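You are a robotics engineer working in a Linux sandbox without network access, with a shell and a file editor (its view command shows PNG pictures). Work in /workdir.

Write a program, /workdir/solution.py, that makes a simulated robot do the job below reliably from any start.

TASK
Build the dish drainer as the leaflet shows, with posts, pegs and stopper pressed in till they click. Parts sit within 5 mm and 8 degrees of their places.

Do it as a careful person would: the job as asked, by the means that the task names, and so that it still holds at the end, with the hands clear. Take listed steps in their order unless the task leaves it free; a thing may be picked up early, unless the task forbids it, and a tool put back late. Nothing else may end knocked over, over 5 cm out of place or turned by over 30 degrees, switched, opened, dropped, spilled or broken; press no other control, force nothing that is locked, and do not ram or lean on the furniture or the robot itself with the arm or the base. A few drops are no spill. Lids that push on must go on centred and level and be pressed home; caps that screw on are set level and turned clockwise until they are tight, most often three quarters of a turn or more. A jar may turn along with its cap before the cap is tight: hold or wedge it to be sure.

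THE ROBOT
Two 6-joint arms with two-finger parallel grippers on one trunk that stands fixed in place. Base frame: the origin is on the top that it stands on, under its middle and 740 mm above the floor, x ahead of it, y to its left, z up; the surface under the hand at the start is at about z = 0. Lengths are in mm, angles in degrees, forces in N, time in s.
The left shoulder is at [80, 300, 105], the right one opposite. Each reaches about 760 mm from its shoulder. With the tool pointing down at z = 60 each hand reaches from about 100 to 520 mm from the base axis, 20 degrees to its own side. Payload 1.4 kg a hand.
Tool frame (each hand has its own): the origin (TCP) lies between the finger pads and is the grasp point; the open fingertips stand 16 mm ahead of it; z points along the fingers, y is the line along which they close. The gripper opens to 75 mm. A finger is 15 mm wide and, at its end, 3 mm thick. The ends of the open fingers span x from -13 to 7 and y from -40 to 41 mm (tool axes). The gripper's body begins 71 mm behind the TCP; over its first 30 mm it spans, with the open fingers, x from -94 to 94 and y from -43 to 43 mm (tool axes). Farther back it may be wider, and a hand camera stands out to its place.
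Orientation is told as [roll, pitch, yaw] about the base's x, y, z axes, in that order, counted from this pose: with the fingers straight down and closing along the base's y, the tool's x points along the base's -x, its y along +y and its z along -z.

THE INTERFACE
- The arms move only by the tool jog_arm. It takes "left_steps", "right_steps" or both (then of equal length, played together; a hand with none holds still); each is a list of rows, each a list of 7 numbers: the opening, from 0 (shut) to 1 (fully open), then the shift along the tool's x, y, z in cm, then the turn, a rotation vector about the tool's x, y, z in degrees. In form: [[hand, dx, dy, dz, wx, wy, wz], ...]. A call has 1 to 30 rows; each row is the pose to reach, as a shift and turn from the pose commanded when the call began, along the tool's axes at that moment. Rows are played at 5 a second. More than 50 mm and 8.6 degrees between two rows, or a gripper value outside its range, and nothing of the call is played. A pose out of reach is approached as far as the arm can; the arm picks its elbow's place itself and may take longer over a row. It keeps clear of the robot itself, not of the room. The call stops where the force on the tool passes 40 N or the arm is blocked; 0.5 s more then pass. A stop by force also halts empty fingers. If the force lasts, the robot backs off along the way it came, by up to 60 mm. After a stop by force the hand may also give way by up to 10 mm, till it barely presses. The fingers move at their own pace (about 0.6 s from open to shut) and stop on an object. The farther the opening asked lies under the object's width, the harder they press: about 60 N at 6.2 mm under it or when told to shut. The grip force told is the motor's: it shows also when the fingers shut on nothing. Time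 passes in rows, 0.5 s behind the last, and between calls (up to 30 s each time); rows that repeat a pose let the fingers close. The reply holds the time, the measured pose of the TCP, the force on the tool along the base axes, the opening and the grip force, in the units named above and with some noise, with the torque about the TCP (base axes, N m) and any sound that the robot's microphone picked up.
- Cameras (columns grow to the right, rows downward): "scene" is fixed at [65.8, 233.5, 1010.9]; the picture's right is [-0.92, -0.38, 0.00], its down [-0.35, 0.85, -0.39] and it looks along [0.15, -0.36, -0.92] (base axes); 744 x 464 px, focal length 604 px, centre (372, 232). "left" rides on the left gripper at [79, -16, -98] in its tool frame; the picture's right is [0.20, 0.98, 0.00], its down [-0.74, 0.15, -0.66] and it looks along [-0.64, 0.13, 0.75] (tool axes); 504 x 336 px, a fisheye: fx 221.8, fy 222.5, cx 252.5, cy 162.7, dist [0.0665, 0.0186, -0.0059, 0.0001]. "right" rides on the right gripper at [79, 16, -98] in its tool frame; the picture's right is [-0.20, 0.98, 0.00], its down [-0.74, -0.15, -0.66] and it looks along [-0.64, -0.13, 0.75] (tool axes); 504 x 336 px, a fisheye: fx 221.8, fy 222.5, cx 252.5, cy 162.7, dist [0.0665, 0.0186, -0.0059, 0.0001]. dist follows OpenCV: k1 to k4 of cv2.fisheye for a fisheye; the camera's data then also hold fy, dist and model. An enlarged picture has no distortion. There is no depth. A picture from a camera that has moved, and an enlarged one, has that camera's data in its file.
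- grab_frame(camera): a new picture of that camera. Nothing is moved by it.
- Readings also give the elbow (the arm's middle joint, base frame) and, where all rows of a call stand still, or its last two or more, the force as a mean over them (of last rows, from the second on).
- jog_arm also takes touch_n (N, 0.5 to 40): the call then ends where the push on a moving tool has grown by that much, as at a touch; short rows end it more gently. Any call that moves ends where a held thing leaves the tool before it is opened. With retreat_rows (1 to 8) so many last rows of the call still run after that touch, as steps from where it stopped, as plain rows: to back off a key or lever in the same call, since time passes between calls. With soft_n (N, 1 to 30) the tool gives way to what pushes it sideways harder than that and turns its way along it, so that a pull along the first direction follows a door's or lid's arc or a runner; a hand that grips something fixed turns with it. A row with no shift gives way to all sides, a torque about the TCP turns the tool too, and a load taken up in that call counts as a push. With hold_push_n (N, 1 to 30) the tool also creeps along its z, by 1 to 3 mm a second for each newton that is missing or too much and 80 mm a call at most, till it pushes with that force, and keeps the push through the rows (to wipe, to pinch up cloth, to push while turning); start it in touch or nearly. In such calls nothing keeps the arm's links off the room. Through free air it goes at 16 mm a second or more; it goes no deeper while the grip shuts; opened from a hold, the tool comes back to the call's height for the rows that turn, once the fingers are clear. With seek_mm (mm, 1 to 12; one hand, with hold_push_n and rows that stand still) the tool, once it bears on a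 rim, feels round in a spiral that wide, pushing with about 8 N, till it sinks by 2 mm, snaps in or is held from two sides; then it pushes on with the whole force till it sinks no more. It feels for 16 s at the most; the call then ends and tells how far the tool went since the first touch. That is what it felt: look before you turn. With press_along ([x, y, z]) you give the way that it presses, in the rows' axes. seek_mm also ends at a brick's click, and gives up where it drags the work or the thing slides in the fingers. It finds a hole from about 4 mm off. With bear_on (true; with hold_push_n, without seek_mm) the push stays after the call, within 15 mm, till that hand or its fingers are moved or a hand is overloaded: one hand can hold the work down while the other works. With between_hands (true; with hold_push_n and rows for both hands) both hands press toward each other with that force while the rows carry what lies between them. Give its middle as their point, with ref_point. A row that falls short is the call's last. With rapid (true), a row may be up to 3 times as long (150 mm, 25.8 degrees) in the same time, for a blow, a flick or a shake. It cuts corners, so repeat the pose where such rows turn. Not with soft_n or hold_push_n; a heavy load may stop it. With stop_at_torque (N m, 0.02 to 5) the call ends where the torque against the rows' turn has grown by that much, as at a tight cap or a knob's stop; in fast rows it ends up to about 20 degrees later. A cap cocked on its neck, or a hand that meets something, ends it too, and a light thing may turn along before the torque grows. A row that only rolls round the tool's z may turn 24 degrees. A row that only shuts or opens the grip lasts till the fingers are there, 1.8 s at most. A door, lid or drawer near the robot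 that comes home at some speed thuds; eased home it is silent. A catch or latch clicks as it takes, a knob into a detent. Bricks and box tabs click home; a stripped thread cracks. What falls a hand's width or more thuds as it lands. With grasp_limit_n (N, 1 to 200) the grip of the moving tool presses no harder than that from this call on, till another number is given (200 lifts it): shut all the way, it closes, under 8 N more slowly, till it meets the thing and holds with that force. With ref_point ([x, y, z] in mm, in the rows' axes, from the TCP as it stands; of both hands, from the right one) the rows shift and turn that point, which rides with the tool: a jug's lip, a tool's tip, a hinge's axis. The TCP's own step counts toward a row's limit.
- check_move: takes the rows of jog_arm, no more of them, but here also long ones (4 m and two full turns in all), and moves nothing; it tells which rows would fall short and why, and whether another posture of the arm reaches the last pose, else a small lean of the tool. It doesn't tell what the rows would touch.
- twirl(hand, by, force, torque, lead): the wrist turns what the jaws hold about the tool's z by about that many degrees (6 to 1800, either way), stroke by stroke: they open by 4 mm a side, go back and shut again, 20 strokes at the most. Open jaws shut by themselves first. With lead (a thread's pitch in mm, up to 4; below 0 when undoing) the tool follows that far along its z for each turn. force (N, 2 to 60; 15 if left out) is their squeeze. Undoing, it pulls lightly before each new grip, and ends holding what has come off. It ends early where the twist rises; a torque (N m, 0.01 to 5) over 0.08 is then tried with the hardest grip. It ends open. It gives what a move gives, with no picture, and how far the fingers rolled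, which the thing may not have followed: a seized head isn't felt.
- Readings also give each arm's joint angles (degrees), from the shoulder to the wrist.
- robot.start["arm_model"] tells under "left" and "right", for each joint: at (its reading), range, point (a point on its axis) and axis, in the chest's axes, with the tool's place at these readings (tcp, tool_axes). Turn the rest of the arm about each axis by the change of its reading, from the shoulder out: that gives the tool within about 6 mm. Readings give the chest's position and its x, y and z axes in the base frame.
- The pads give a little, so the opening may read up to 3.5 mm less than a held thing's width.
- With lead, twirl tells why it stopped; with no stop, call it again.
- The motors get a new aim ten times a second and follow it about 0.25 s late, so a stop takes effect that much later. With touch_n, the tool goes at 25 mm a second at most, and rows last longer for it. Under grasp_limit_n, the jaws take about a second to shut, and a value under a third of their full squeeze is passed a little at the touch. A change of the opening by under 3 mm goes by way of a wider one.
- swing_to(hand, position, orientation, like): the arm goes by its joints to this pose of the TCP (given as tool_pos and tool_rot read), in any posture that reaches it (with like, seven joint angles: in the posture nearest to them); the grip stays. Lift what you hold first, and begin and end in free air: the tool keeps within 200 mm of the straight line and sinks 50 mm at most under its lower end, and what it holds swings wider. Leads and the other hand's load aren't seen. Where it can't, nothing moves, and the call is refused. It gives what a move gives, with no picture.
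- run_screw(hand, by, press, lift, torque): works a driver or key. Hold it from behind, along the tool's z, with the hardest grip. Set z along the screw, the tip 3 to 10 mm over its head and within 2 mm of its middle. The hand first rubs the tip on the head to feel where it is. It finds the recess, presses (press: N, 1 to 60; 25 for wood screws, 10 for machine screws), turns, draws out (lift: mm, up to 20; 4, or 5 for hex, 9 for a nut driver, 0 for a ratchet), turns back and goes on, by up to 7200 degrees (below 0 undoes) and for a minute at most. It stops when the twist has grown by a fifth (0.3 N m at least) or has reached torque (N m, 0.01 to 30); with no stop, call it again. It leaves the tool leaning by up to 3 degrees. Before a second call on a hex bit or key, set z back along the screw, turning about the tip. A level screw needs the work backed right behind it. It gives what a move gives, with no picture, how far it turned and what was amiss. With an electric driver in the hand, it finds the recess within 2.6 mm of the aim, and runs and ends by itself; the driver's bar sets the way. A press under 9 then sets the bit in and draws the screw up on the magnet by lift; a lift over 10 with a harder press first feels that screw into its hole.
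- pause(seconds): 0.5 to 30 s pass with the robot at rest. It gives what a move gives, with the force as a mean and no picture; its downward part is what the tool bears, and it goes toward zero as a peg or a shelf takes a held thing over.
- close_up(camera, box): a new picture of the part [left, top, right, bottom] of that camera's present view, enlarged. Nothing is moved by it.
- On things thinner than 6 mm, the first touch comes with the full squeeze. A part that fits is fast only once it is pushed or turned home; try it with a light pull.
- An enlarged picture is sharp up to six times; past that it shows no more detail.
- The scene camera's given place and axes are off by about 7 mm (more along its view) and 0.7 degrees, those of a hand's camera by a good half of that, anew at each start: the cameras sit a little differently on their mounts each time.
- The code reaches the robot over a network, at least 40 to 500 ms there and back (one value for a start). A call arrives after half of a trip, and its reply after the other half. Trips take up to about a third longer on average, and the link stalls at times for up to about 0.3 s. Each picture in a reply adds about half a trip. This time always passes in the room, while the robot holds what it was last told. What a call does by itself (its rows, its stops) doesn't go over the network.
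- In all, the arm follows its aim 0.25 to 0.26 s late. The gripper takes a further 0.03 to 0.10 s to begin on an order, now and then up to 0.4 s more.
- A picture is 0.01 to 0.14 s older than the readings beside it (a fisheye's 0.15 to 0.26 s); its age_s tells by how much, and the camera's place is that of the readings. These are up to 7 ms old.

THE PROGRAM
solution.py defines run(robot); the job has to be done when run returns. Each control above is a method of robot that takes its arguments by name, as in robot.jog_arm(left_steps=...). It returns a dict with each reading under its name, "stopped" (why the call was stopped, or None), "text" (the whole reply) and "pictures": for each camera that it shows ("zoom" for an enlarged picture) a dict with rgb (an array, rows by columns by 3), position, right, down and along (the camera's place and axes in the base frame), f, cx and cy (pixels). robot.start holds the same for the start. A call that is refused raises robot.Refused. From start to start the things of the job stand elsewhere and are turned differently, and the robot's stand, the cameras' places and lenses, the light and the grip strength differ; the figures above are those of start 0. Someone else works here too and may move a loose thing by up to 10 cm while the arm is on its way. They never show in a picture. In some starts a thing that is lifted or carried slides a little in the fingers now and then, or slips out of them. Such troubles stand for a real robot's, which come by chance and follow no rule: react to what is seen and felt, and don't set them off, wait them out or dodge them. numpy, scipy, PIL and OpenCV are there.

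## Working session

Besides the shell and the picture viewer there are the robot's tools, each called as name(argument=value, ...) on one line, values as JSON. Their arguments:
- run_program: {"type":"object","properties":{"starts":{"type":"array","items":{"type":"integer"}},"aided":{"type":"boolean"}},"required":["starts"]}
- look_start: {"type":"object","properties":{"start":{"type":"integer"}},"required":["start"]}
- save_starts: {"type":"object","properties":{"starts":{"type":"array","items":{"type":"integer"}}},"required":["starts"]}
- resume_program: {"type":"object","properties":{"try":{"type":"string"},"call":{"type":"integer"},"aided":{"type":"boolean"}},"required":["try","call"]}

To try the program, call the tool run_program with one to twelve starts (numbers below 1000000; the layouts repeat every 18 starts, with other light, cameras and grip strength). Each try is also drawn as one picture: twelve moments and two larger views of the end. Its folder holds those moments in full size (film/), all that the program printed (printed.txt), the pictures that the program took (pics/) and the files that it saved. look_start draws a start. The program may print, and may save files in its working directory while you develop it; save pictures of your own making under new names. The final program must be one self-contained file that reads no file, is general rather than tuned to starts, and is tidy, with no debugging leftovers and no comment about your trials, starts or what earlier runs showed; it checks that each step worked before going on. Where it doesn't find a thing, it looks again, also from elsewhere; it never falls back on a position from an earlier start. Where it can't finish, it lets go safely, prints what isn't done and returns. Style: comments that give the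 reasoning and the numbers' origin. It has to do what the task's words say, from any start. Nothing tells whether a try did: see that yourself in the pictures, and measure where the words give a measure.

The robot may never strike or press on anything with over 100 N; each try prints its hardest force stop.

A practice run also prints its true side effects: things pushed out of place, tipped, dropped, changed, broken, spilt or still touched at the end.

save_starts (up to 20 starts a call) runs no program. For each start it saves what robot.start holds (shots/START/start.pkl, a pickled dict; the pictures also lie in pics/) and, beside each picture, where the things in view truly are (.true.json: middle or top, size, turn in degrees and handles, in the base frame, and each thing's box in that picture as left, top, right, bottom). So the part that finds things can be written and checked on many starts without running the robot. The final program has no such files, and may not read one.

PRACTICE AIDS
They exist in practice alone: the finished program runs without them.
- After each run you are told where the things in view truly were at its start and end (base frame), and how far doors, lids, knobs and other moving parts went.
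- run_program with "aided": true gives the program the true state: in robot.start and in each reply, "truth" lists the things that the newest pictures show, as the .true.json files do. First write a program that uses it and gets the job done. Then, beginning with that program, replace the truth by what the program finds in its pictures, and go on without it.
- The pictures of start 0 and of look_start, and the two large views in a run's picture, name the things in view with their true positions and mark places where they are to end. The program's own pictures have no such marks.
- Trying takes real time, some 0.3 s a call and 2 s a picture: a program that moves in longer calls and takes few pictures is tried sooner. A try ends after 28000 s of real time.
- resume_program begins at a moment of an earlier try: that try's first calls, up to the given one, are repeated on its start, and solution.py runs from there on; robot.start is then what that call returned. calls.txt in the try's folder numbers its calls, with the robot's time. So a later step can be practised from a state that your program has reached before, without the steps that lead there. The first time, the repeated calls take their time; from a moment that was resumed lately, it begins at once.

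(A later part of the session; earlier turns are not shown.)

```bash
cd /workdir; cat src/c_parts.py src/d_arm.py
```

```text
# ---------------------------------------------------------------- the kit
# All sizes are in mm, measured in close-ups. A part's origin is the middle of its foot, z is up.
# On the tray, x runs along its length towards the cups.

TRAY_TOP = 21.0   # top of the sockets and of the two hole strips
TRAY_CORNERS = [(sx * 143.0, sy * 83.0) for sx in (1, -1) for sy in (1, -1)]
TRAY_BOSSES = [(51.0, y) for y in (48.0, 0.0, -48.0)]
TRAY_SLOTS = [-118.0 + 27.0 * i for i in range(6)]
TRAY_POCKETS = [(104.0, 34.0), (104.0, -34.0)]
LEG = 40.0        # half the distance between a hoop's legs
PLUG = 14.0       # length of the plug under a post, a peg, the stopper or a hoop's leg
SHOULDER = 61.0   # height of a seated post's shoulder, which carries the rails
PIN_TOP = 92.0
RAIL = 14.0       # a rail's height; it is 18 wide
LEAFLET_LEAN = 31.5
JAR_LID = 105.0   # mean height of the lids of the neighbouring kit's jars
BENCH = 785.0     # from those jars to the wall on the right
HOLDER_PLACES = [flat(-132 + 44 * i, 0, z=7) for i in range(7)]  # one empty hole, four posts, two pegs
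RACK_PLACES = [flat(-90 + 36 * i, 0, z=7) for i in range(6)]
# The leaflet's steps 2 to 8. The hoops go in from the right, so that the hand has room on its left.
SEATS = ([('stopper', flat(*TRAY_BOSSES[1], z=7))]
         + [('hoop', flat(x, 0, z=7)) for x in TRAY_SLOTS[::-1]]
         + [('post', flat(*at, z=7)) for at in TRAY_CORNERS]
         + [('peg', flat(*at, z=7)) for at in TRAY_BOSSES[::2]]
         + [('cup', flat(*at, z=5)) for at in TRAY_POCKETS]
         + [('long rail', flat(0, y, 0, SHOULDER)) for y in (83, -83)]
         + [('short rail', flat(x, 0, 90, SHOULDER + RAIL)) for x in (143, -143)])
# How far each part goes down from where it meets its hole or pin.
DEPTH = {'stopper': PLUG, 'post': PLUG, 'peg': PLUG, 'hoop': PLUG, 'cup': 12.0,
         'long rail': PIN_TOP - SHOULDER, 'short rail': PIN_TOP - SHOULDER - RAIL}
PLUGGED = ('stopper', 'post', 'peg')
RAILS = {'long rail': 308.0, 'short rail': 188.0}  # lengths; the holes are 11 from the ends
STEADY = ('cup', *RAILS)  # these can be stood on the table
# The points that have to find a hole or a pin, and how far off they may be: the hole's mouth less the tip.
TIPS = {kind: np.zeros((1, 3)) for kind in PLUGGED}
TIPS.update({'hoop': np.array([[0, LEG, 0], [0, -LEG, 0]]), 'cup': np.array([[20, 24, 0], [-20, -24, 0]])})
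TIPS.update({kind: np.array([[s * (length / 2 - 11), 0, 0] for s in (1, -1)]) for kind, length in RAILS.items()})
CATCH = {'stopper': 2.2, 'post': 2.2, 'peg': 2.2, 'hoop': 1.6, 'cup': 2.2, 'long rail': 2.3, 'short rail': 2.3}
# How a part stands in its hole or on its pins: a hoop may lean sideways, a cup may turn a little.
IN_HOLE = {kind: spread((0.4, 0.4, 0.3), (0.7, 0.7, 0)) for kind in PLUGGED}
IN_HOLE.update({'hoop': spread((0.4, 0.35, 0.3), (0.25, 2.5, 0.4)), 'cup': spread((1.2, 1.2, 0.3), (0.4, 0.4, 2))})
CLICKED = spread((0.15, 0.15, 0.1), (0.2, 0.2, 0))
IN_HOLE.update({kind: spread((0.6, 0.6, 0.4), (1.0, 0.3, 0.3)) for kind in RAILS})


def lying(height, middle, turn):
    """A part turned over, with the point `middle` up its axis at that height above the origin."""
    return pose((0, 0, height), turn) @ pose((0, 0, -middle))


# The ways in which a part comes to rest after a fall.
FALLEN = {
    'stopper': [lying(10, 20, ry(100.4)), lying(19, 19, ry(180))],
    'post': [lying(8, 42, ry(90))], 'peg': [lying(7.9, 53, ry(91))], 'hoop': [lying(5, 42, ry(90))],
    'cup': [lying(22, 40, ry(88)), lying(26, 40, ry(88) @ rz(90)), lying(40, 40, ry(180))],
    **dict.fromkeys(RAILS, [lying(9, RAIL / 2, rx(90))]),
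}


def tray_shape():
    faces = []
    for y in (LEG, -LEG):
        faces.append(oblong(79.5, 9, TRAY_TOP, at=(-50.5, y)))
        faces += [ring(4.5, TRAY_TOP, at=(x, y))[::-1] for x in TRAY_SLOTS]
    for at in TRAY_POCKETS:
        faces += [oblong(24.8, 28.8, 16.9, at=at), oblong(22.25, 26.25, 16.9, at=at)[::-1]]
    for at in TRAY_CORNERS + TRAY_BOSSES:
        faces += [ring(10.4, TRAY_TOP, at=at), ring(5.95, TRAY_TOP, at=at)[::-1]]
    hull = np.vstack([oblong(155, 95, 0, 11.5), oblong(159.8, 99.9, 16.5, 11.5)])
    return Shape('teal', [hull], [(face, 'teal top') for face in faces], low=True)


def arch(*half):
    """A hoop's centre line from its one half, given as (y, z) pairs."""
    return np.array([(0, y, z) for y, z in half] + [(0, -y, z) for y, z in half[::-1]], float)


def hoop_shape():
    path = arch((LEG, 15.3), (LEG, 40), (39.9, 52), (37.1, 61), (33, 67.2), (28.2, 71.4), (20, 74.9), (10, 75.5))
    a = np.arange(12)[:, None] * np.pi / 6
    rings = [p + 4.85 * (np.cos(a) * [1, 0, 0] + np.sin(a) * np.cross(d, [1, 0, 0]))
             for p, d in zip(path, unit(np.gradient(path, axis=0)))]
    tips = [turned((3, 0), (3.7, 2.5), (3.7, 15.3)) + [0, y, 0] for y in (LEG, -LEG)]
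    return Shape('white', [np.vstack(rings[i:i + 2]) for i in range(len(rings) - 1)] + tips)


def rail_shape(length, outline):
    holes = [ring(4.85, RAIL, at=(s * (length / 2 - 11), 0))[::-1] for s in (1, -1)]
    faces = [oblong(length / 2, 8.95, RAIL)] + holes
    return Shape('white', [block(length / 2, 9, 0, RAIL)], [(face, 'white') for face in faces], outline)


def rolled_rail_shape(length):
    face = oblong(RAIL / 2, length / 2, 9, at=(RAIL / 2, 0))[:, [1, 2, 0]]
    return Shape('white', [block(length / 2, 9, 0, RAIL)], [(face, 'white')], outline=False, up=1)


def board_shape(hx, hy, height, radius, holes):
    faces = [oblong(hx, hy, height)] + [ring(radius, height, at=at)[::-1] for at in holes]
    return Shape('wood', [block(hx, hy, 0, height)], [(face, 'wood') for face in faces], outline=False, low=True)


def cup_shape():
    wall = np.vstack([oblong(18.7, 22.8, 0, 5), oblong(20.5, 24.6, 2.5, 7), oblong(23.1, 27, 79, 7), oblong(22.1, 26, 80, 6)])
    return Shape('pink', [wall], [(oblong(20.6, 24.6, 78.8, 5)[::-1], 'pink top')])


PLUG_PIECE = turned((3.8, 0), (5, 1.9), (5, PLUG))
SHAPES = {
    'tray': tray_shape(),
    'rack': board_shape(106, 53, 20, 4.5, [(T[0, 3], y) for T in RACK_PLACES for y in (LEG, -LEG)]),
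    'holder': board_shape(150, 18, 21, 5.5, [T[:2, 3] for T in HOLDER_PLACES]),
    'stopper': Shape('black', [PLUG_PIECE, turned((10.5, PLUG), (10.5, 18)), turned((7.2, 18), (7.2, 36), (6, 38))]),
    'hoop': hoop_shape(),
    'post': Shape('yellow', [PLUG_PIECE, turned((8, PLUG), (8, 54)), turned((4.1, 54), (4.1, 82), (2.5, 85))]),
    'peg': Shape('purple', [PLUG_PIECE, turned((8.5, PLUG), (7, 99.5), (6, 103), (2.8, 105.8))]),
    'cup': cup_shape(),
    **{kind: rail_shape(length, True) for kind, length in RAILS.items()},
    # On the table only a rail's upper face shows, as its sides are just as grey.
    **{'laid ' + kind: rail_shape(length, False) for kind, length in RAILS.items()},
    **{'rolled ' + kind: rolled_rail_shape(length) for kind, length in RAILS.items()},
    'jar': Shape('blue', [turned((31, 0), (31, 105), (25, 110))]),
    'leaflet': Shape('paper', [block(0.5, 210, 0, 297) @ ry(LEAFLET_LEAN).T], low=True),  # A3
}
# What shows of a part that stands in a hole.
SHAPES.update({'sunk ' + kind: Shape(SHAPES[kind].colour,
                                     [np.maximum(p, [-np.inf, -np.inf, DEPTH[kind]]) for p in SHAPES[kind].pieces],
                                     SHAPES[kind].faces) for kind in PLUGGED + ('hoop', 'cup')})


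def finger_pieces(opening):
    """The two fingers in the tool's frame, as the hand camera sees them."""
    tip = np.array([[6.4, -0.1, 14.5], [6.3, 3, 15.6], [-5.4, 0, 14.6], [-5, 3.7, 16]])
    waist = np.array([[6.2, 8, -12], [9.7, 1, -12.1], [-29.4, 0.7, -12.1]])
    root = np.array([[-56.8, 3.1, -58], [6, 27.4, -58], [-10.9, 2, -58], [-58.9, 30, -58]])
    return [(np.vstack(p) + [0, opening / 2, 0]) * [1, side, 1]
            for side in (1, -1) for p in ((tip, waist), (waist, root))]


# For keeping clear of them, things are sets of rounded boxes: (pose, half sizes, radius).

def slab(centre, half, r=0.0, R=None):
    return pose(centre, R), np.array(half, float) - r, r


def rod(a, b, r):
    a, b = np.array(a, float), np.array(b, float)
    z = unit(b - a)
    x = unit(np.cross(z, [0.3, 0.9, 0.1]))
    return slab((a + b) / 2, [r, r, r + np.linalg.norm(b - a) / 2], r, np.stack([x, np.cross(z, x), z], 1))


def rods(path, r):
    return [rod(a, b, r) for a, b in zip(path, path[1:])]


SOLIDS = {
    'tray': [slab((0, 0, 2), (158, 98, 2))] + [slab((*at, 9), (25, 29, 8)) for at in TRAY_POCKETS]
            + [slab((*at, 11), (10.4, 10.4, 10), 5) for at in TRAY_CORNERS + TRAY_BOSSES]
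            + [piece for s in (1, -1) for piece in (slab((s * 157.5, 0, 9), (2.5, 100, 8)),
                                                    slab((0, s * 97.5, 9), (160, 2.5, 8)),
                                                    slab((-50.5, s * LEG, 11), (79.5, 9, 10)))],
    'rack': [slab((0, 0, 10), (106, 53, 10))],
    'holder': [slab((0, 0, 10.5), (150, 18, 10.5))],
    'stopper': [rod((0, 0, 5), (0, 0, 12), 5), rod((0, 0, 20), (0, 0, 31), 7.2)]
               + rods(ring(8.5, 16, 8)[[*range(8), 0]], 2),
    'hoop': rods(arch((LEG, 5), (LEG, 55), (33, 68), (20, 75)), 5),
    'post': [rod((0, 0, 5), (0, 0, 12), 5), rod((0, 0, 20), (0, 0, 48), 8), rod((0, 0, 54), (0, 0, 81), 4)],
    'peg': [rod((0, 0, 5), (0, 0, 12), 5), rod((0, 0, 20), (0, 0, 98), 8)],
    'cup': [slab((s * 21.5, 0, 40), (1.5, 27, 40), 1.5) for s in (1, -1)]
           + [slab((0, s * 25.5, 40), (23, 1.5, 40), 1.5) for s in (1, -1)],
    **{kind: [slab((0, 0, 7), (length / 2, 9, 7), 3)] for kind, length in RAILS.items()},
    'jar': [slab((0, 0, 50), (19, 32, 62), 12, rz(turn)) for turn in (0, 60, 120)],
    'leaflet': [slab(ry(LEAFLET_LEAN) @ [20, 0, 150], (22, 212, 150), 0, ry(LEAFLET_LEAN))],
}


# ---------------------------------------------------------------- the arms' build
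# Lengths and limits follow from robot.start["arm_model"]. The six angles (base, shoulder, elbow,
# wrist pitch, wrist roll, spin) are counted from the pose in which all links point straight up.

BASES = {'left': np.array([60.0, 300, 0]), 'right': np.array([60.0, -300, 0])}
SHOULDER_AT, UPPER, FORE, WRIST = (20.0, 0.0, 105.0), 264.0, 252.3, 73.7
TOOL_AT = np.array([44.0, 0.0, 166.3])
CHAIN = [((0, 0, 0), 2), (SHOULDER_AT, 1), ((0, 0, UPPER), 1), ((0, 0, FORE), 1), ((0, 0, WRIST), 0), ((0, 0, 0), 2)]
JOINT_LOW = np.radians([-148, -88, 12, -74, -88, -118])   # the elbow stays short of straight
JOINT_HIGH = np.radians([148, 118, 161, 101.8, 88, 118])


def links(base, q):
    """Frames of the six joints and of the tool, for one set of angles or a stack of them."""
    T, frames = pose(base), []
    for k, (step, axis) in enumerate(CHAIN):
        turn = np.tile(pose(step), q.shape[:-1] + (1, 1))
        i, j = (axis + 1) % 3, (axis + 2) % 3
        turn[..., i, i] = turn[..., j, j] = np.cos(q[..., k])
        turn[..., j, i] = np.sin(q[..., k])
        turn[..., i, j] = -turn[..., j, i]
        T = T @ turn
        frames.append(T)
    return frames + [T @ pose(TOOL_AT)]


def angles(base, T):
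    """The angles that put the tool at T (or a stack of poses). Out of reach, the elbow's is 0."""
    R = T[..., :3, :3]
    W = T[..., :3, 3] - R @ TOOL_AT - base
    heading = np.arctan2(W[..., 1], W[..., 0])
    c, s = np.cos(heading)[..., None], np.sin(heading)[..., None]
    ahead, side = c * R[..., 0, :] + s * R[..., 1, :], c * R[..., 1, :] - s * R[..., 0, :]
    pitch = np.arctan2(ahead[..., 2], R[..., 2, 2]) % (2 * np.pi)
    r = np.hypot(W[..., 0], W[..., 1]) - WRIST * np.sin(pitch) - SHOULDER_AT[0]
    z = W[..., 2] - WRIST * np.cos(pitch) - SHOULDER_AT[2]
    elbow = np.arccos(np.clip((r * r + z * z - UPPER ** 2 - FORE ** 2) / (2 * UPPER * FORE), -1, 1))
    shoulder = np.arctan2(r, z) - np.arctan2(FORE * np.sin(elbow), UPPER + FORE * np.cos(elbow))
    return np.stack([heading, shoulder, elbow, pitch - shoulder - elbow,
                     -np.arcsin(np.clip(side[..., 2], -1, 1)), np.arctan2(side[..., 0], side[..., 1])], -1)


def leeway(q):
    """Degrees to the nearest joint limit."""
    return np.degrees(np.minimum(q - JOINT_LOW, JOINT_HIGH - q).min(-1))


def lifted(base, q, height):
    """The posture with the hand that much higher by the shoulder alone, which works from anywhere."""
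    return q - np.eye(6)[1] * height / np.linalg.norm((links(base, q)[6][:3, 3] - base)[:2])


def finger_balls(opening):
    """The fingers as balls (x, y, z, radius) in the tool's frame; they slant back and thicken upward."""
    balls = []
    for z in (14, 9, 3, -4, -12, -21, -32, -44, -57):
        back, front, thick = (np.interp(z, (-58, -12, 16), v) for v in ((-59, -29, -5), (6, 10, 6), (29, 8, 3.5)))
        r = thick / 2
        for x in np.linspace(back + r, front - r, max(int((front - back) / max(1.3 * thick, 5)), 2) + 1):
            balls += [(x, side * (opening / 2 + r), z, r) for side in (1, -1)]
    return np.array(balls)


def palm_balls(opening, side):
    """The gripper's body with its slides, the stick and the camera, and the motor behind them."""
    wide = max(43.0, opening / 2 + 42) - 14
    return np.array([(x, y, -86, 18) for x in (-76, -44, -10) for y in np.linspace(-wide, wide, 5)]
                    + [(x, -side * 16, -108, 15) for x in (10, 35, 60)] + [(84, -side * 16, -102, 24)]
                    + [(-44, 0, z, 38) for z in (-118, -155)])


# Balls along the links, each in the frame of the joint that carries it.
LINK_BALLS = {1: [(0, 0, z, 42) for z in (40, 85, 130, 175, 220)],
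              2: [(0, 0, 0, 52), (-45, 0, 45, 50)] + [(-50 + 10 * k, 0, 95 + 38 * k, 40) for k in range(4)],
              3: [(0, 0, 0, 44), (-45, 0, 25, 35), (-40, 0, 74, 38), (-72, 0, 74, 34)]}


def carried(T, balls):
    """Balls given in the frame T, or in each of a stack of frames."""
    balls = np.asarray(balls, float)
    centres = balls[:, :3] @ np.swapaxes(T[..., :3, :3], -1, -2) + T[..., None, :3, 3]
    return np.concatenate([centres, np.broadcast_to(balls[:, 3:], centres.shape[:-1] + (1,))], -1)


def part_balls(kind):
    balls = []
    for T, half, r in SOLIDS[kind]:
        axes = [np.linspace(-h, h, int(2 * h / max(2 * r, 20)) + 2) if h > 0 else [0] for h in half]
        balls += [(*p, r) for p in apply(T, np.stack(np.meshgrid(*axes), -1).reshape(-1, 3))]
    return np.array(balls)


# The arms' feet with their plates, and the mast between them.
FEET = {name: [slab(b + [0, 0, 3], (36, 100, 3)), slab(b + [0, 0, 35], (40, 40, 35), 10),
               rod(b + [0, 0, 70], b + [0, 0, 100], 52)] for name, b in BASES.items()}
MAST = [rod((0, 0, 0), (0, 0, 30), 52), rod((0, 0, 60), (0, 0, 90), 36), rod((0, 0, 90), (-155, 0, 550), 24),
        slab((-130, 0, 650), (80, 80, 80), 40)]
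```

```bash
cd /workdir; cat src/e_world.py
```

```text
# ---------------------------------------------------------------- what is known
# The joints' readings are off by degrees and the cameras by millimetres, while the holes leave
# about 2 mm. So one Kalman filter holds all unknowns (each arm's errors, the cameras' mounts,
# every thing's pose), and each picture corrects them together.

class Belief:
    def __init__(self):
        self.x, self.P = np.zeros(0), np.zeros((0, 0))

    def add(self, cov, mean=0.0):
        """New unknowns; returns their indices."""
        own = len(self.x) + np.arange(len(cov))
        self.x, self.P = np.r_[self.x, mean + np.zeros(len(cov))], block_diag(self.P, cov)
        return own

    def fade(self, own, keep, cov):
        """Keeps a share of what is known about these unknowns and adds doubt."""
        self.x[own] *= keep
        self.P[own] *= np.reshape(keep, (-1, 1))
        self.P[:, own] *= keep
        self.P[np.ix_(own, own)] += cov

    def slope(self, model, used, x):
        """The pose that `model` gives for x, and how it moves with each of the unknowns used."""
        T, J = model(x), np.zeros((6, len(x)))
        for i in used:
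            y = x.copy()
            y[i] += 1e-5
            J[:, i] = twist(T, model(y)) / 1e-5
        return T, J

    def update(self, model, used, fit):
        """Takes in a fit of the pose that `model` predicts; iterated, as first guesses are far off."""
        # Lens and shape models are good to about 0.15 mm and 0.05 degrees, however many edges match.
        thin = np.linalg.inv(np.eye(6) + fit.info @ spread(0.15, 0.05))
        info, pull, x = thin @ fit.info, thin @ fit.pull, self.x
        for _ in range(4):
            T, J = self.slope(model, used, x)
            gain = self.P @ J.T @ np.linalg.inv(np.eye(6) + info @ J @ self.P @ J.T)
            last, x = x, self.x + gain @ (pull - info @ (twist(fit.T, T) + J @ (self.x - x)))
            if np.abs(J @ (x - last) * [1, 1, 1, 200, 200, 200]).max() < 1.0:
                break
        P = self.P - gain @ info @ J @ self.P
        self.x, self.P = x, (P + P.T) / 2


class Thing:
    """Sits at `local` in its parent's frame (the base frame without one), nudged by six unknowns."""

    def __init__(self, belief, kind, parent=None, local=None, cov=np.eye(6)):
        self.belief, self.kind = belief, kind
        self.own = belief.add(cov)
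        self.parent, self.local = parent, local
        self.hint = 0.0, None  # while it is sought: how likely a place is, and the place
        self.last = None       # its pose when it was lost; from then on it may lie in any way
        self.leads, self.shots = [], []  # the poses in which it may lie, and the pictures that suggest them
        self.home = False      # it sits in its seat and needs nothing more
        self.given_up = False  # a whole search didn't find it

    def put(self, parent, local, cov):
        self.parent, self.local = parent, local
        self.belief.fade(self.own, 0.0, 0.0)
        self.loosen(cov)

    def loosen(self, cov):
        """Adds doubt. A round part's spin can't be seen and doesn't matter, so it is held still."""
        free = np.r_[np.ones(5), self.kind not in PLUGGED]
        self.belief.fade(self.own, 1.0, cov * np.outer(free, free))

    def lose(self):
        self.last = self.pose()
        self.hint, self.leads, self.shots = (0.1, self.middle(self.last) * [1, 1, 0]), [], []
        self.parent, self.local, self.home = None, None, False

    def middle(self, T):
        return apply(T, np.vstack(self.shape.pieces)).mean(0)

    @property
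    def shape(self):
        state = 'sunk ' if isinstance(self.parent, Thing) else ''
        if self.parent is None and self.known:
            state = 'laid ' if self.local[2, 2] > 0.7 else 'rolled ' if self.local[2, 1] > 0.7 else ''
        return SHAPES.get(state + self.kind, SHAPES[self.kind])

    @property
    def astray(self):
        return self.last is not None and self.kind in FALLEN

    @property
    def known(self):
        return self.local is not None and (not isinstance(self.parent, Thing) or self.parent.known)

    def relative(self, x=None):
        return nudged(self.local, (self.belief.x if x is None else x)[self.own])

    def pose(self, x=None):
        return self.relative(x) if self.parent is None else self.parent.pose(x) @ self.relative(x)

    def unknowns(self):
        return self.own if self.parent is None else np.r_[self.own, self.parent.unknowns()]


def level(cov, T):
    """A covariance meant for an upright thing, for one that lies as T."""
    return moved_to(cov, pose(R=T[:3, :3].T))


class Arm:
    """An arm's readings and its errors. True angles = read angles + offset + sag + play + slack."""

    # Degrees, as hand pictures of the tray show them. Sag is per 100 mm of the hand's lever; play
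    # counts against the last motion; slack is what is left over and changes with every move.
    OFFSET = [1.0, 1.0, 1.2, 2.0, 2.0, 2.0]
    SAG, SAG_DOUBT = [0, 0.05, 0.05, 0.8, 0.9, 0.2], [0.01, 0.15, 0.25, 0.4, 0.4, 0.3]
    PLAY, PLAY_DOUBT = [-0.13, 0, 0, -0.03, -0.08, -0.05], [0.06, 0.03, 0.03, 0.05, 0.05, 0.04]
    SLACK = [0.08, 0.04, 0.04, 0.07, 0.07, 0.09]

    def __init__(self, belief, name, start):
        self.belief, self.name, self.base = belief, name, BASES[name]
        self.side = np.sign(self.base[1])
        doubts = np.radians(self.OFFSET + self.SAG_DOUBT + self.PLAY_DOUBT + self.SLACK)
        self.own = belief.add(np.diag(doubts ** 2), np.radians([0] * 6 + self.SAG + self.PLAY + [0] * 6))
        self.way = np.zeros(6)  # -1 to 1: on which side each joint's play is taken up
        self.read = read_pose(start, name)
        self.q = angles(self.base, self.read)
        self.lever = self.levers(self.q)
        self.opening = start[name + '_grip_width']
        mount = inv(self.read) @ View.placed(start['pictures'][name])
        self.camera = Thing(belief, 'camera', self, mount, spread(3.0, 0.4))
        self.held = None

    def levers(self, q):
        frames = links(self.base, q)
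        weight_at = frames[6][..., :3, 3] - 120 * frames[6][..., :3, 2]
        return np.stack([np.cross(F[..., :3, axis], weight_at - F[..., :3, 3])[..., 2]
                         for F, (_, axis) in zip(frames, CHAIN)], -1) / -100

    def error(self, lever, way, x=None):
        offset, sag, play, slack = (self.belief.x if x is None else x)[self.own].reshape(4, 6)
        return offset + sag * lever + play * way + slack

    def true_angles(self, x=None):
        return self.q + self.error(self.lever, self.way, x)

    def reading_for(self, q, way=0.0):
        """What the joints read when they truly stand at q."""
        return q - self.error(self.levers(q - self.belief.x[self.own[:6]]), way)

    def pose(self, x=None):
        return links(self.base, self.true_angles(x))[6]

    def unknowns(self):
        return self.own

    def pass_through(self, q):
        travel = np.degrees(np.abs(q - self.q))
        self.way = np.clip(self.way + np.degrees(q - self.q) / 0.15, -1, 1)
        keep = np.exp(-travel / 3)
        self.belief.fade(self.own[18:], keep, np.diag(np.radians(self.SLACK) ** 2 * (1 - keep ** 2)))
        # The offsets themselves differ a little from posture to posture.
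        self.belief.fade(self.own[:6], 1.0, np.diag(np.radians(0.06) ** 2 * travel / 60))
        self.q = q

    def set_slack(self, degrees):
        """Starts the slack anew: wide while a touch may bend the arm, narrow afterwards."""
        self.belief.fade(self.own[18:], 0.0, np.diag(np.radians(degrees) ** 2))

    def absorb(self, read):
        self.read = read
        self.pass_through(angles(self.base, read))
        self.lever = self.levers(self.q)

    def balls(self, q, opening):
        """The hand's balls and the links' balls at true angles q."""
        frames = links(self.base, q)
        hand = carried(frames[6], np.vstack([finger_balls(opening), palm_balls(opening, self.side)]))
        return hand, np.concatenate([carried(frames[k], b) for k, b in LINK_BALLS.items()], -2)

    def load(self):
        """The held part's balls in the tool's frame."""
        return carried(self.held.relative(), part_balls(self.held.kind)) if self.held else np.zeros((0, 4))

    def bulk(self, q, loaded=True):
        """The whole arm as a few big balls."""
        frames, half = links(self.base, q), self.opening / 2
        hand = [palm_balls(self.opening, self.side), [(-3, 0, 0, half + 16), (-15, 0, -32, half + 28)]]
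        return np.concatenate([carried(frames[6], np.vstack(hand + [self.load()] * loaded))]
                              + [carried(frames[k], b) for k, b in LINK_BALLS.items()], -2)


class Shot:
    """A picture, its camera, and where the robot itself is in the way. Good until that camera moves."""

    def __init__(self, world, name, pic, whole=None):
        self.name, self.pic, self.view = name, pic, View(pic, whole and whole.view.gain)
        self.arm = world.arms.get(name)
        self.camera = self.arm.camera if self.arm else world.scene
        self.aim = inv(whole.view.given) @ self.view.given if whole else np.eye(4)
        mask = np.zeros((self.view.h, self.view.w), np.uint8)
        back = inv(self.pose())
        for arm in world.arms.values():
            hand, limbs = arm.balls(arm.true_angles(), arm.opening)
            if arm is self.arm:
                fingers = Shape('black', finger_pieces(arm.opening) + [block(48, 75, -100, -62, at=(-42, 0))])
                for _, _, uv in silhouettes(self.view, fingers, back @ arm.pose()):
                    cv2.fillPoly(mask, [uv], 1, shift=4)
                    cv2.polylines(mask, [uv], True, 1, int(self.view.f[0] / 60), shift=4)
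            balls = carried(back, limbs[:6] if arm is self.arm else np.vstack([hand, limbs]))
            balls = balls[balls[:, 2] > balls[:, 3]]
            far = balls[:, 2] if self.view.dist is None else np.linalg.norm(balls[:, :3], axis=1)
            radii = self.view.f[0] * (balls[:, 3] + 4) / far
            for uv, r in zip(np.clip(self.view.project(balls[:, :3]), -4000, 4000), radii):
                cv2.circle(mask, (int(uv[0]), int(uv[1])), int(r + 1), 1, -1)
        self.blocked = mask > 0

    def fill_from(self, earlier):
        """Fills in what the arms hide now from an earlier picture of the same fixed camera."""
        now, then = (np.minimum(cv2.distanceTransform((~s.blocked).astype(np.uint8), cv2.DIST_L2, 3), 30)
                     for s in (self, earlier))
        both = (now >= 30) & (then >= 30)
        old = earlier.view.rgb * self.view.rgb[both].mean(0) / earlier.view.rgb[both].mean(0)
        share = cv2.blur((then > now).astype(np.float32), (5, 5))[..., None]
        rgb = np.clip(share * old + (1 - share) * self.view.rgb, 0, 255).astype(np.uint8)
        self.view, self.blocked = View({**self.pic, 'rgb': rgb}), self.blocked & earlier.blocked
        return self

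    def frozen(self):
        """A copy that stays good after the camera has moved."""
        kept = copy.copy(self)
        kept.camera = Thing(Belief(), 'camera', None, self.camera.pose())
        return kept

    def pose(self, x=None):
        return self.camera.pose(x) @ self.aim

    def pixels(self, points):
        return self.view.project(apply(inv(self.pose()), points))

    def shows(self, points):
        """Which points lie in the picture, with no arm in front."""
        uv = self.pixels(points)
        ahead = apply(inv(self.pose()), points)[..., 2] > 10
        px = np.clip(uv, 0, [self.view.w - 1, self.view.h - 1]).astype(int)
        return ahead & self.view.inside(uv) & ~self.blocked[px[..., 1], px[..., 0]]

    def on_level(self, uv, z):
        """Where the rays through these pixels meet the height z."""
        C = self.pose()
        d = self.view.rays(uv) @ C[:3, :3].T
        return C[:3, 3] + d * ((z - C[2, 3]) / np.minimum(d[..., 2:], -0.05))


KIT = {'tray': 1, 'leaflet': 1, 'holder': 1, 'rack': 1, 'long rail': 2, 'short rail': 2, 'cup': 2, 'stopper': 1,
       'hoop': 6, 'post': 4, 'peg': 2}


class World:
    def __init__(self, start):
        self.belief = Belief()
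        self.arms = {name: Arm(self.belief, name, start) for name in BASES}
        self.scene = Thing(self.belief, 'camera', None, View.placed(start['pictures']['scene']), spread((6, 6, 9), 0.7))
        self.things = [Thing(self.belief, kind) for kind, count in KIT.items() for _ in range(count)]
        self.tray, self.leaflet, self.holder, self.rack = self.things[:4]
        for part, place in zip(self.all('post') + self.all('peg'), HOLDER_PLACES[1:]):
            part.put(self.holder, place, IN_HOLE[part.kind])
        for part, place in zip(self.all('hoop'), RACK_PLACES):
            part.put(self.rack, place, IN_HOLE[part.kind])
        # The jars and the wall are kept as rays of the scene camera, so that they follow its corrections.
        self.jar_rays, self.wall_rays = [], []

    def rays_to(self, points):
        return list(apply(inv(self.scene.pose()), np.reshape(points, (-1, 3))))

    def on_rays(self, rays, z):
        C = self.scene.pose()
        return [C[:3, 3] + d * (z - C[2, 3]) / d[2] for d in np.reshape(rays, (-1, 3)) @ C[:3, :3].T]

    @property
    def jars(self):
        return self.on_rays(self.jar_rays, JAR_LID)

    @property
    def wall(self):
        """Two points on the foot of the wall that bounds the table on the right, if it was seen."""
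        return self.on_rays(self.wall_rays, 0.0)

    def right_edge(self):
        return np.mean(self.wall, 0)[1] if self.wall else -740.0

    def all(self, kind):
        return [t for t in self.things if t.kind == kind]

    def known(self):
        return [t for t in self.things if t.known]

    def loose(self):
        """The things that stand on the table by themselves, or are to be sought there."""
        return [t for t in self.things if t.parent is None]

    def standing_in(self, thing):
        return [t for t in self.things if t.parent is thing]

    def other(self, arm):
        return next(a for a in self.arms.values() if a is not arm)

    def free_places(self, part):
        """The places in the tray, the rack or the holder that fit this part and are empty."""
        places = [(self.tray, seat) for kind, seat in SEATS if kind == part.kind]
        places += [(self.rack, seat) for seat in RACK_PLACES if part.kind == 'hoop']
        places += [(self.holder, seat) for seat in HOLDER_PLACES if part.kind in PLUGGED]
        return [(board, seat) for board, seat in places if board.known and self.occupant(board, seat) is None]

    def occupant(self, board, seat):
        return next((t for t in self.standing_in(board) if gap(t.local, seat)[0] < 1), None)

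    def done(self, seat):
        part = self.occupant(self.tray, seat)
        return part is not None and part.home

    def left_edge(self):
        """Where the neighbouring kit begins."""
        return min([jar[1] for jar in self.jars] + [570]) + 30

    def absorb(self, reply):
        for name, arm in self.arms.items():
            arm.absorb(read_pose(reply, name))
            arm.opening = reply[name + '_grip_width']

    def doubt(self, arm, q, thing):
        """By how many mm the thing's place would be unsure, seen from the hand in posture q."""
        lever = arm.levers(q)
        reading = q - arm.error(lever, 0.0)
        _, J = self.belief.slope(lambda x: inv(links(arm.base, reading + arm.error(lever, 0.0, x))[6]) @ thing.pose(x),
                                 np.union1d(arm.own, thing.unknowns()), self.belief.x)
        return math.sqrt(np.trace(J[:3] @ self.belief.P @ J[:3].T))

    def hiding(self, shot, T, size, but=()):
        """Silhouettes of the things that may hide or border something of that size at camera-frame pose T."""
        back, layers = inv(shot.pose()), []
        for other in self.known():
            S = back @ other.pose()
            apart = math.acos(min(float(unit(S[:3, 3]) @ unit(T[:3, 3])), 1.0))
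            reach = size / np.linalg.norm(T[:3, 3]) + extent(other.shape) / np.linalg.norm(S[:3, 3])
            if other not in but and other.kind != 'leaflet' and apart < reach:
                layers.append((other.shape.colour, silhouettes(shot.view, other.shape, S)))
        return layers

    def match(self, shot, thing, extra=0.0, along=(), cov=None):
        """Fits a thing, and the things `along` with it, near where it is believed to be."""
        prior = inv(shot.pose()) @ thing.pose()
        body = Body(thing.shape, *[(t.shape, inv(thing.pose()) @ t.pose()) for t in along])
        others = self.hiding(shot, prior, extent(thing.shape), [thing, *along])
        if cov is None:
            _, J = self.belief.slope(*self.model(shot, thing), self.belief.x)
            cov = J @ self.belief.P @ J.T + spread(0.2, 0.1) + extra
        return locate(shot.view, body, prior, cov, others, shot.blocked)

    @staticmethod
    def model(shot, thing):
        return (lambda x: inv(shot.pose(x)) @ thing.pose(x)), np.union1d(shot.camera.unknowns(), thing.unknowns())

    def accept(self, shot, thing, fit):
        self.belief.update(*self.model(shot, thing), fit)

    def calibrate(self, shot):
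        """The fingers' outline tells how the camera sits on the hand."""
        arm = shot.arm
        prior, J = self.belief.slope(*self.model(shot, arm), self.belief.x)
        below = np.zeros_like(shot.blocked)
        below[int(0.68 * shot.view.h):] = True  # there the fingers merge with the gripper's body
        fit = locate(shot.view, Body(Shape('black', finger_pieces(arm.opening))), prior,
                     J @ self.belief.P @ J.T, (), below)
        if fit.share > 0.5:
            self.accept(shot, arm, fit)
        return fit


def extent(shape):
    return max(float(np.linalg.norm(piece, axis=1).max()) for piece in shape.pieces)
```

```bash
cd /workdir; cat src/f_find.py
```

```text
# ---------------------------------------------------------------- finding things
# A picture is laid flat onto the table, where a thing's footprint is sought by its colour. Each
# such guess then has to pass a fit of the thing's edges.

CELL = 3.0
GRID = np.stack(np.meshgrid(np.arange(-150, 750, CELL), np.arange(-900, 650, CELL), indexing='ij'), -1)
ON_TABLE = spread((40, 40, 0.2), (0.1, 0.1, 20))
LYING = spread((7, 7, 1), (0.7, 0.7, 6))
TUMBLED = spread((7, 7, 8), (9, 9, 8))
APART = spread(0.7, 0.3)  # how far two cameras disagree about a pose
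CLOSE = 400.0  # from this near, a picture tells whether a part stands in a hole
LEAST_SHARE = {'leaflet': 0.5, 'rack': 0.45, 'holder': 0.42, 'long rail': 0.75, 'short rail': 0.75}


def from_above(shot, image, z):
    """The image laid onto the level z; 0 where that level isn't seen, or only at a flat angle."""
    points = np.dstack([GRID, np.full(GRID.shape[:2], float(z))])
    steep = unit(points - shot.pose()[:3, 3])[..., 2] < -0.3
    return look_up(image.astype(np.float32), shot.pixels(points)) * (shot.shows(points) & steep)


def unexplained(world, shot, colour=None):
    """The pixels that neither the robot nor a known thing (of that colour, if one is given) accounts for."""
    mask = shot.blocked.astype(np.uint8)
    back = inv(shot.pose())
    robot = Shape('black', [apply(T, block(h[0] + r, h[1] + r, -h[2] - r, h[2] + r))
                            for T, h, r in FEET['left'] + FEET['right'] + MAST[1:]] + [turned((52, 0), (52, 40))])
    shapes = [(t.shape, t.pose()) for t in world.known() if colour is None or t.shape.colour in (colour, 'paper')]
    shapes += [(SHAPES['jar'], flat(x, y)) for x, y, _ in world.jars]
    for shape, T in shapes + [(robot, np.eye(4))]:
        for _, _, uv in silhouettes(shot.view, shape, back @ T):
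            cv2.fillPoly(mask, [uv], 1, shift=4)
            cv2.polylines(mask, [uv], True, 1, 3, shift=4)
    return mask == 0


def colour_from_above(world, shot, colour, z, free):
    top = from_above(shot, shot.view.colour(colour) * free, z) * (GRID[..., 1] < world.left_edge())
    if colour == 'white':  # the table may shine as brightly, so only brighter than its surroundings counts
        light = from_above(shot, shot.view.img.min(-1), z)
        around = cv2.medianBlur(np.clip(light * 100, 0, 255).astype(np.uint8), 27) / 100
        top *= soft(light / np.maximum(around, 0.4), 1.05, 1.3)
    return top.astype(np.float32)


def footprints(top, shape, rest=np.eye(4), most=3, span=180):
    """Poses at which the shape, resting so and seen from above, fills with the score in `top` and its border doesn't."""
    corners = [apply(rest, piece)[:, :2] for piece in shape.pieces]
    reach = int(max(np.linalg.norm(c, axis=1).max() for c in corners)) + 14
    plan = np.zeros((2 * reach + 1, 2 * reach + 1), np.uint8)  # 1 mm a pixel
    for c in corners:
        cv2.fillPoly(plan, [cv2.convexHull(np.round(c + reach).astype(np.int32))], 1)
    outside = cv2.distanceTransform(1 - plan, cv2.DIST_L2, 3) - cv2.distanceTransform(plan, cv2.DIST_L2, 3)
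    n = int(reach / CELL)
    cells = np.stack(np.meshgrid(*[np.arange(-n, n + 1) * CELL] * 2, indexing='ij'), -1)
    best, best_yaw = np.zeros(top.shape, np.float32), np.zeros(top.shape)
    # From one turn to the next, the far ends move by a third of the shape's thickness.
    for yaw in np.arange(0, span, np.clip(math.degrees(-0.65 * outside.min() / reach), 2, 6)):
        out = look_up(outside, cells @ rz(yaw)[:2, :2] + reach)
        inner, border = soft(out, 1, -2), soft(out, 1, 4) * soft(out, 12, 9)
        score = cv2.filter2D(top, -1, (inner / inner.sum() - 0.6 * border / border.sum()).astype(np.float32),
                             borderType=cv2.BORDER_CONSTANT)
        best_yaw[score > best] = yaw
        best = np.maximum(best, score)
    found, box = [], np.abs(np.vstack(corners)).max(0) + [0, 9]
    while len(found) < most and best.max() > 0.25:
        at = np.unravel_index(best.argmax(), best.shape)
        found.append(flat(*GRID[at], best_yaw[at]))
        best[(np.abs((GRID - GRID[at]) @ found[-1][:2, :2]) < box).all(-1)] = 0
    return found


def patches(shot, score, z, least, most):
    """Middles, on the level z, of the patches whose area as seen (mm²) lies between the bounds."""
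    count, _, stats, middles = cv2.connectedComponentsWithStats((score > 0.5).astype(np.uint8))
    found = []
    for k in 1 + np.argsort(-stats[1:, cv2.CC_STAT_AREA])[:60]:
        p = shot.on_level(middles[k], z)
        area = stats[k, cv2.CC_STAT_AREA] * (np.linalg.norm(p - shot.pose()[:3, 3]) / shot.view.f[0]) ** 2
        if least < area < most and -130 < p[0] < 720 and -900 < p[1] < 650:
            found.append(p)
    return found


def standing_poses(world, shot, kind, free):
    """Where this picture suggests a thing of that kind, standing on the table as it was laid out."""
    view, shape = shot.view, SHAPES[kind]
    if kind == 'leaflet':  # it stands behind the tray
        return [flat(world.tray.pose()[0, 3] + 135, world.tray.pose()[1, 3] + y) for y in (-120, -40, 40, 120)]
    if kind == 'cup':
        return [flat(p[0], p[1], yaw) for p in patches(shot, view.colour('pink') * free, 45, 900, 16000)[:2]
                for yaw in range(0, 180, 30)]
    if kind == 'stopper':
        return [flat(p[0], p[1]) for p in patches(shot, view.colour('black') * free, 22, 170, 1000)
                if world.right_edge() + 5 < p[1] < world.left_edge()][:8]
    if kind in RAILS:
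        return footprints(colour_from_above(world, shot, 'white', RAIL, free), shape)
    if kind == 'rack':  # the hoops cut the wood into stripes
        top = cv2.morphologyEx(colour_from_above(world, shot, 'wood', 25, free), cv2.MORPH_CLOSE, np.ones((7, 7), np.uint8))
        return [T @ flat(x, 0) for T in footprints(top, shape, most=1) for x in (0, -30, 30)]
    if kind in ('tray', 'holder'):
        colours, z = (['teal'], 12) if kind == 'tray' else (['wood', 'yellow', 'purple'], 21)
        top = sum(colour_from_above(world, shot, colour, z, free) for colour in colours)
        return [T @ flat(0, 0, turn) for T in footprints(top, shape, most=2) for turn in (0, 180)]
    return []


def fallen_poses(world, shot, kind, free):
    """Where this picture suggests a part of that kind that has toppled."""
    found = []
    for rest in FALLEN.get(kind, []):
        height = apply(rest, np.vstack(SHAPES[kind].pieces))[:, 2].max()
        top = colour_from_above(world, shot, SHAPES[kind].colour, 0.6 * height, free)
        found += [T @ flat(0, 0, turn) @ rest for T in footprints(top, SHAPES[kind], rest, 2, 360) for turn in (0, 180)]
    return found


def whole(world, shot, thing, T):
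    """Whether enough of the thing is in sight at pose T to tell it from look-alikes."""
    if thing.kind in RAILS and T[2, 2] > 0.7:  # rails differ only in length: both holes must show, and white all between
        hole = TIPS[thing.kind][0, 0]
        points = apply(T, [[(x, 0, RAIL) for x in (-hole, *np.linspace(10 - hole, hole - 10, 40), hole)]])
        light = look_up(shot.view.img.min(-1), shot.pixels(points))[0]
        dips = sorted([light[0] / light[2], light[-1] / light[-3]])  # a far hole is blurred and paler
        return bool(shot.shows(points).all() and dips[0] < 0.8 and dips[1] < 0.9
                    and (np.abs(np.diff(np.log(light[1:-1] + 0.05))) < 0.15).all())
    for part in world.standing_in(thing):  # a row of like parts also fits when it is off by one
        S = inv(shot.pose()) @ T @ part.relative()
        fit = refine(shot.view, Body(part.shape), S, S, spread(0.6, 1.5), (), shot.blocked, (2, 2))
        if fit.share < 0.2 and thing is not world.tray:
            return False
    corners = np.vstack(thing.shape.pieces)
    return shot.shows(apply(T, corners)).mean() > {'leaflet': 0.2, 'tray': 0.45}.get(thing.kind, 0.7)


def search_holes(world, shot, part):
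    """A part that was dropped may have fallen into a hole or onto its pins."""
    doubt = IN_HOLE[part.kind] + spread((0, 0, 1.2), 0)  # a plug that hasn't clicked sits higher
    for board, seat in world.free_places(part):
        there = board.pose() @ seat
        if np.linalg.norm((there - part.last)[:2, 3]) < 50 and gap(there, shot.pose())[0] < CLOSE:
            part.put(board, seat, doubt)
            fit = world.match(shot, part)
            log('  try hole', part.kind, there[:3, 3], round(fit.share, 2), fit.count)  # dbg
            if fit.share > 0.62 and fit.count >= 15:
                world.accept(shot, part, fit)
                part.home = board is world.tray and part.kind not in PLUGGED
                return True
            part.parent, part.local = None, None
    return False


def supposed(world, shot, thing, T, cov):
    """The fit of a thing that is supposed to be near pose T."""
    thing.put(None, T, 0 * cov)
    fit = world.match(shot, thing, along=world.standing_in(thing), cov=cov)
    there = shot.pose() @ fit.T
    if any(t is not thing and t.known and gap(t.pose(), there)[0] < 15 for t in world.all(thing.kind)):
        return Fit(fit.T)  # that is its twin
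    return fit


def search(world, shot, thing):
    """Looks for a thing as it was laid out. A likely one that isn't in plain view is noted as a hint."""
    kind, best = thing.kind, None
    doubt = spread((30, 50, 3), (0.7, 1, 2)) if kind == 'leaflet' else spread((7, 7, 4), (0.7, 0.7, 6))
    for T in standing_poses(world, shot, kind, unexplained(world, shot)):
        fit = supposed(world, shot, thing, T, doubt)
        there, merit = shot.pose() @ fit.T, fit.count * fit.share ** 2
        if fit.share > 0.4: log('  try', kind, T[:3, 3], '->', there[:3, 3], round(yaw_of(there)), round(fit.share, 2), fit.count)  # dbg
        if fit.share <= LEAST_SHARE.get(kind, 0.6) or fit.count < 9:
            continue
        if not whole(world, shot, thing, there):
            thing.hint = max(thing.hint, (merit, thing.middle(there)), key=lambda hint: hint[0])
        elif best is None or merit > best[0]:  # it stays flat on the table, whatever the camera's error makes of it
            best = merit, fit, flat(*there[:2, 3], yaw_of(there))
            if fit.share > 0.85 and kind not in ('cup', 'leaflet'):
                break
    thing.local = None
    if best is not None:
        thing.put(None, best[2], ON_TABLE)
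        if kind != 'leaflet':  # only an obstacle, and not measured well enough to correct a camera
            world.accept(shot, thing, best[1])
    return thing.known


def rests(world, part, T):
    """Whether the part at pose T touches something and sinks into nothing."""
    balls = carried(T, part_balls(part.kind))
    solids = FEET['left'] + FEET['right'] + [s for t in world.known() if t is not part for s in placed(t.kind, t.pose())]
    return -4.5 < min((balls[:, 2] - balls[:, 3]).min(), solid_gaps(balls, solids).min()) < 7


def cross_check(world, part, T, cov, shots):
    """Refines a supposed pose by each picture in turn. Returns it, its covariance, and how each picture fits it."""
    for shot in shots:
        fit = supposed(world, shot, part, T, cov + APART)
        if fit.shows():
            T, cov = shot.pose() @ fit.T, np.linalg.inv(np.linalg.inv(cov + APART) + fit.info)
    return T, cov, [supposed(world, shot, part, T, APART) for shot in shots]


def search_stray(world, shot, part):
    """Looks for a part that may lie in any way. One picture leaves that open, so two from different sides have to agree."""
    if search_holes(world, shot, part):
        return True
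    kind, eye, free = part.kind, shot.pose()[:3, 3], unexplained(world, shot, part.shape.colour)
    poses = standing_poses(world, shot, kind, free) + fallen_poses(world, shot, kind, free)
    # It may lie on the table, which is likeliest, or on other things, or be about where it was.
    leads = [(T, level(LYING, T), 1.0) for T in poses] + [(part.last, level(TUMBLED, part.last), 0.85)]
    leads += [(pose((eye - T[:3, 3]) * 14 / eye[2]) @ T, level(TUMBLED, T), 0.85) for T in poses]
    shares = [fit.share * fit.shows(0.55) for fit in (supposed(world, shot, part, T, cov) for T, cov, _ in leads)]
    fresh = [leads[k] for k in np.argsort([-s * lead[2] for s, lead in zip(shares, leads)])[:6] if shares[k]]
    shots, rated = [shot] + part.shots[:2], []
    for guess, doubt, favour in part.leads + fresh:
        T, cov, fits = cross_check(world, part, guess, doubt, shots)
        seen = [(s, fit) for s, fit in zip(shots, fits) if fit.total >= 10]
        if favour == 1:  # it stays on the table, whatever the cameras' errors make of it
            T = flat(*T[:2, 3], yaw_of(T @ inv(guess)), guess[2, 3]) @ pose(R=guess[:3, :3])
        if seen and rests(world, part, T) and not any(fit.denies() for fit in fits):
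            sides = np.array([unit(s.pose()[:3, 3] - T[:3, 3]) for s, fit in seen if fit.shows(0.6)]).reshape(-1, 3)
            sure = (sides @ sides.T < 0.95).any() and any(whole(world, s, part, T) for s, _ in seen)
            rated.append((favour * np.mean([fit.share for _, fit in seen]) + 0.15 * sure, sure, cov, (T, doubt, favour)))
        log('  lead', kind, T[:3, 3], T[:3, 2], favour, [(round(fit.share, 2), fit.total) for fit in fits], rests(world, part, T), rated and rated[-1][3][0] is T and rated[-1][:2])  # dbg
    rated.sort(key=lambda option: -option[0])
    part.local, part.leads = None, [lead for merit, _, _, lead in rated[:3] if merit > 0.5]
    if part.leads:
        merit, sure, cov, (T, _, _) = rated[0]
        part.shots, part.hint = [shot.frozen()] + part.shots, (merit, part.middle(T))
        if sure:
            part.put(None, T, cov + 2 * APART)
            part.shots, part.leads = [], []
    return part.known


def find_jars(world, shot):
    """The neighbouring kit's jars, by their blue lids."""
    for p in patches(shot, shot.view.colour('blue') * ~shot.blocked, JAR_LID, 1300, 6000):
        if p[0] < 600 and unit(p - shot.pose()[:3, 3])[2] < -0.5:
            world.jar_rays = world.rays_to([jar for jar in world.jars if np.linalg.norm(jar - p) > 50] + [p])


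def find_wall(world, shot):
    """The table ends at a wall on the right, about along x. The wall is yellower than the table."""
    img = shot.view.img
    seen = from_above(shot, unexplained(world, shot) & (np.ptp(img, axis=-1) < 0.25 * img.max(-1)), 0) > 0.99
    warmth = from_above(shot, (img[..., 1] - img[..., 2]) / (img[..., 1] + 0.05), 0)
    rows = (GRID[:, 0, 0] > -60) & (GRID[:, 0, 0] < 600)
    x, y = GRID[rows, 0, 0] - 300, GRID[0, 3:-3, 1]
    both = (seen[:, :-6] & seen[:, 6:])[rows] & (y < BASES['right'][1] - 110)
    if world.jars:  # they stand in for the wall's foot where that is hidden
        expected = np.median(world.jars, 0)[1] - BENCH
        world.wall_rays = world.rays_to([(100, expected + 5, 0), (500, expected + 5, 0)])
        both &= np.abs(y - expected) < 45
    steps = np.clip(warmth[:, :-6] - warmth[:, 6:], -0.05, 0.05)[rows] * both
    best = 0.02 if world.jars else 0.012  # a weaker step may be the table's own mottling
    for slope in np.linspace(-0.04, 0.04, 9):
        columns = np.clip(np.arange(len(y)) + np.round(slope * x / CELL).astype(int)[:, None], 0, len(y) - 1)
        step = np.take_along_axis(steps, columns, 1).sum(0) / (np.take_along_axis(both, columns, 1).sum(0) + 30)
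        step *= 1 - 25 * slope ** 2  # a short piece of wall tells little about its direction
        if step.max() > best:
            best = step.max()
            middle = y[(np.abs(y - y[step.argmax()]) < 20) & (step > 0.7 * best)].mean()
            world.wall_rays = world.rays_to([(300 + d, middle + slope * d, 0) for d in (-200, 200)])
    log('  wall', world.wall, best, world.jars)  # dbg
```

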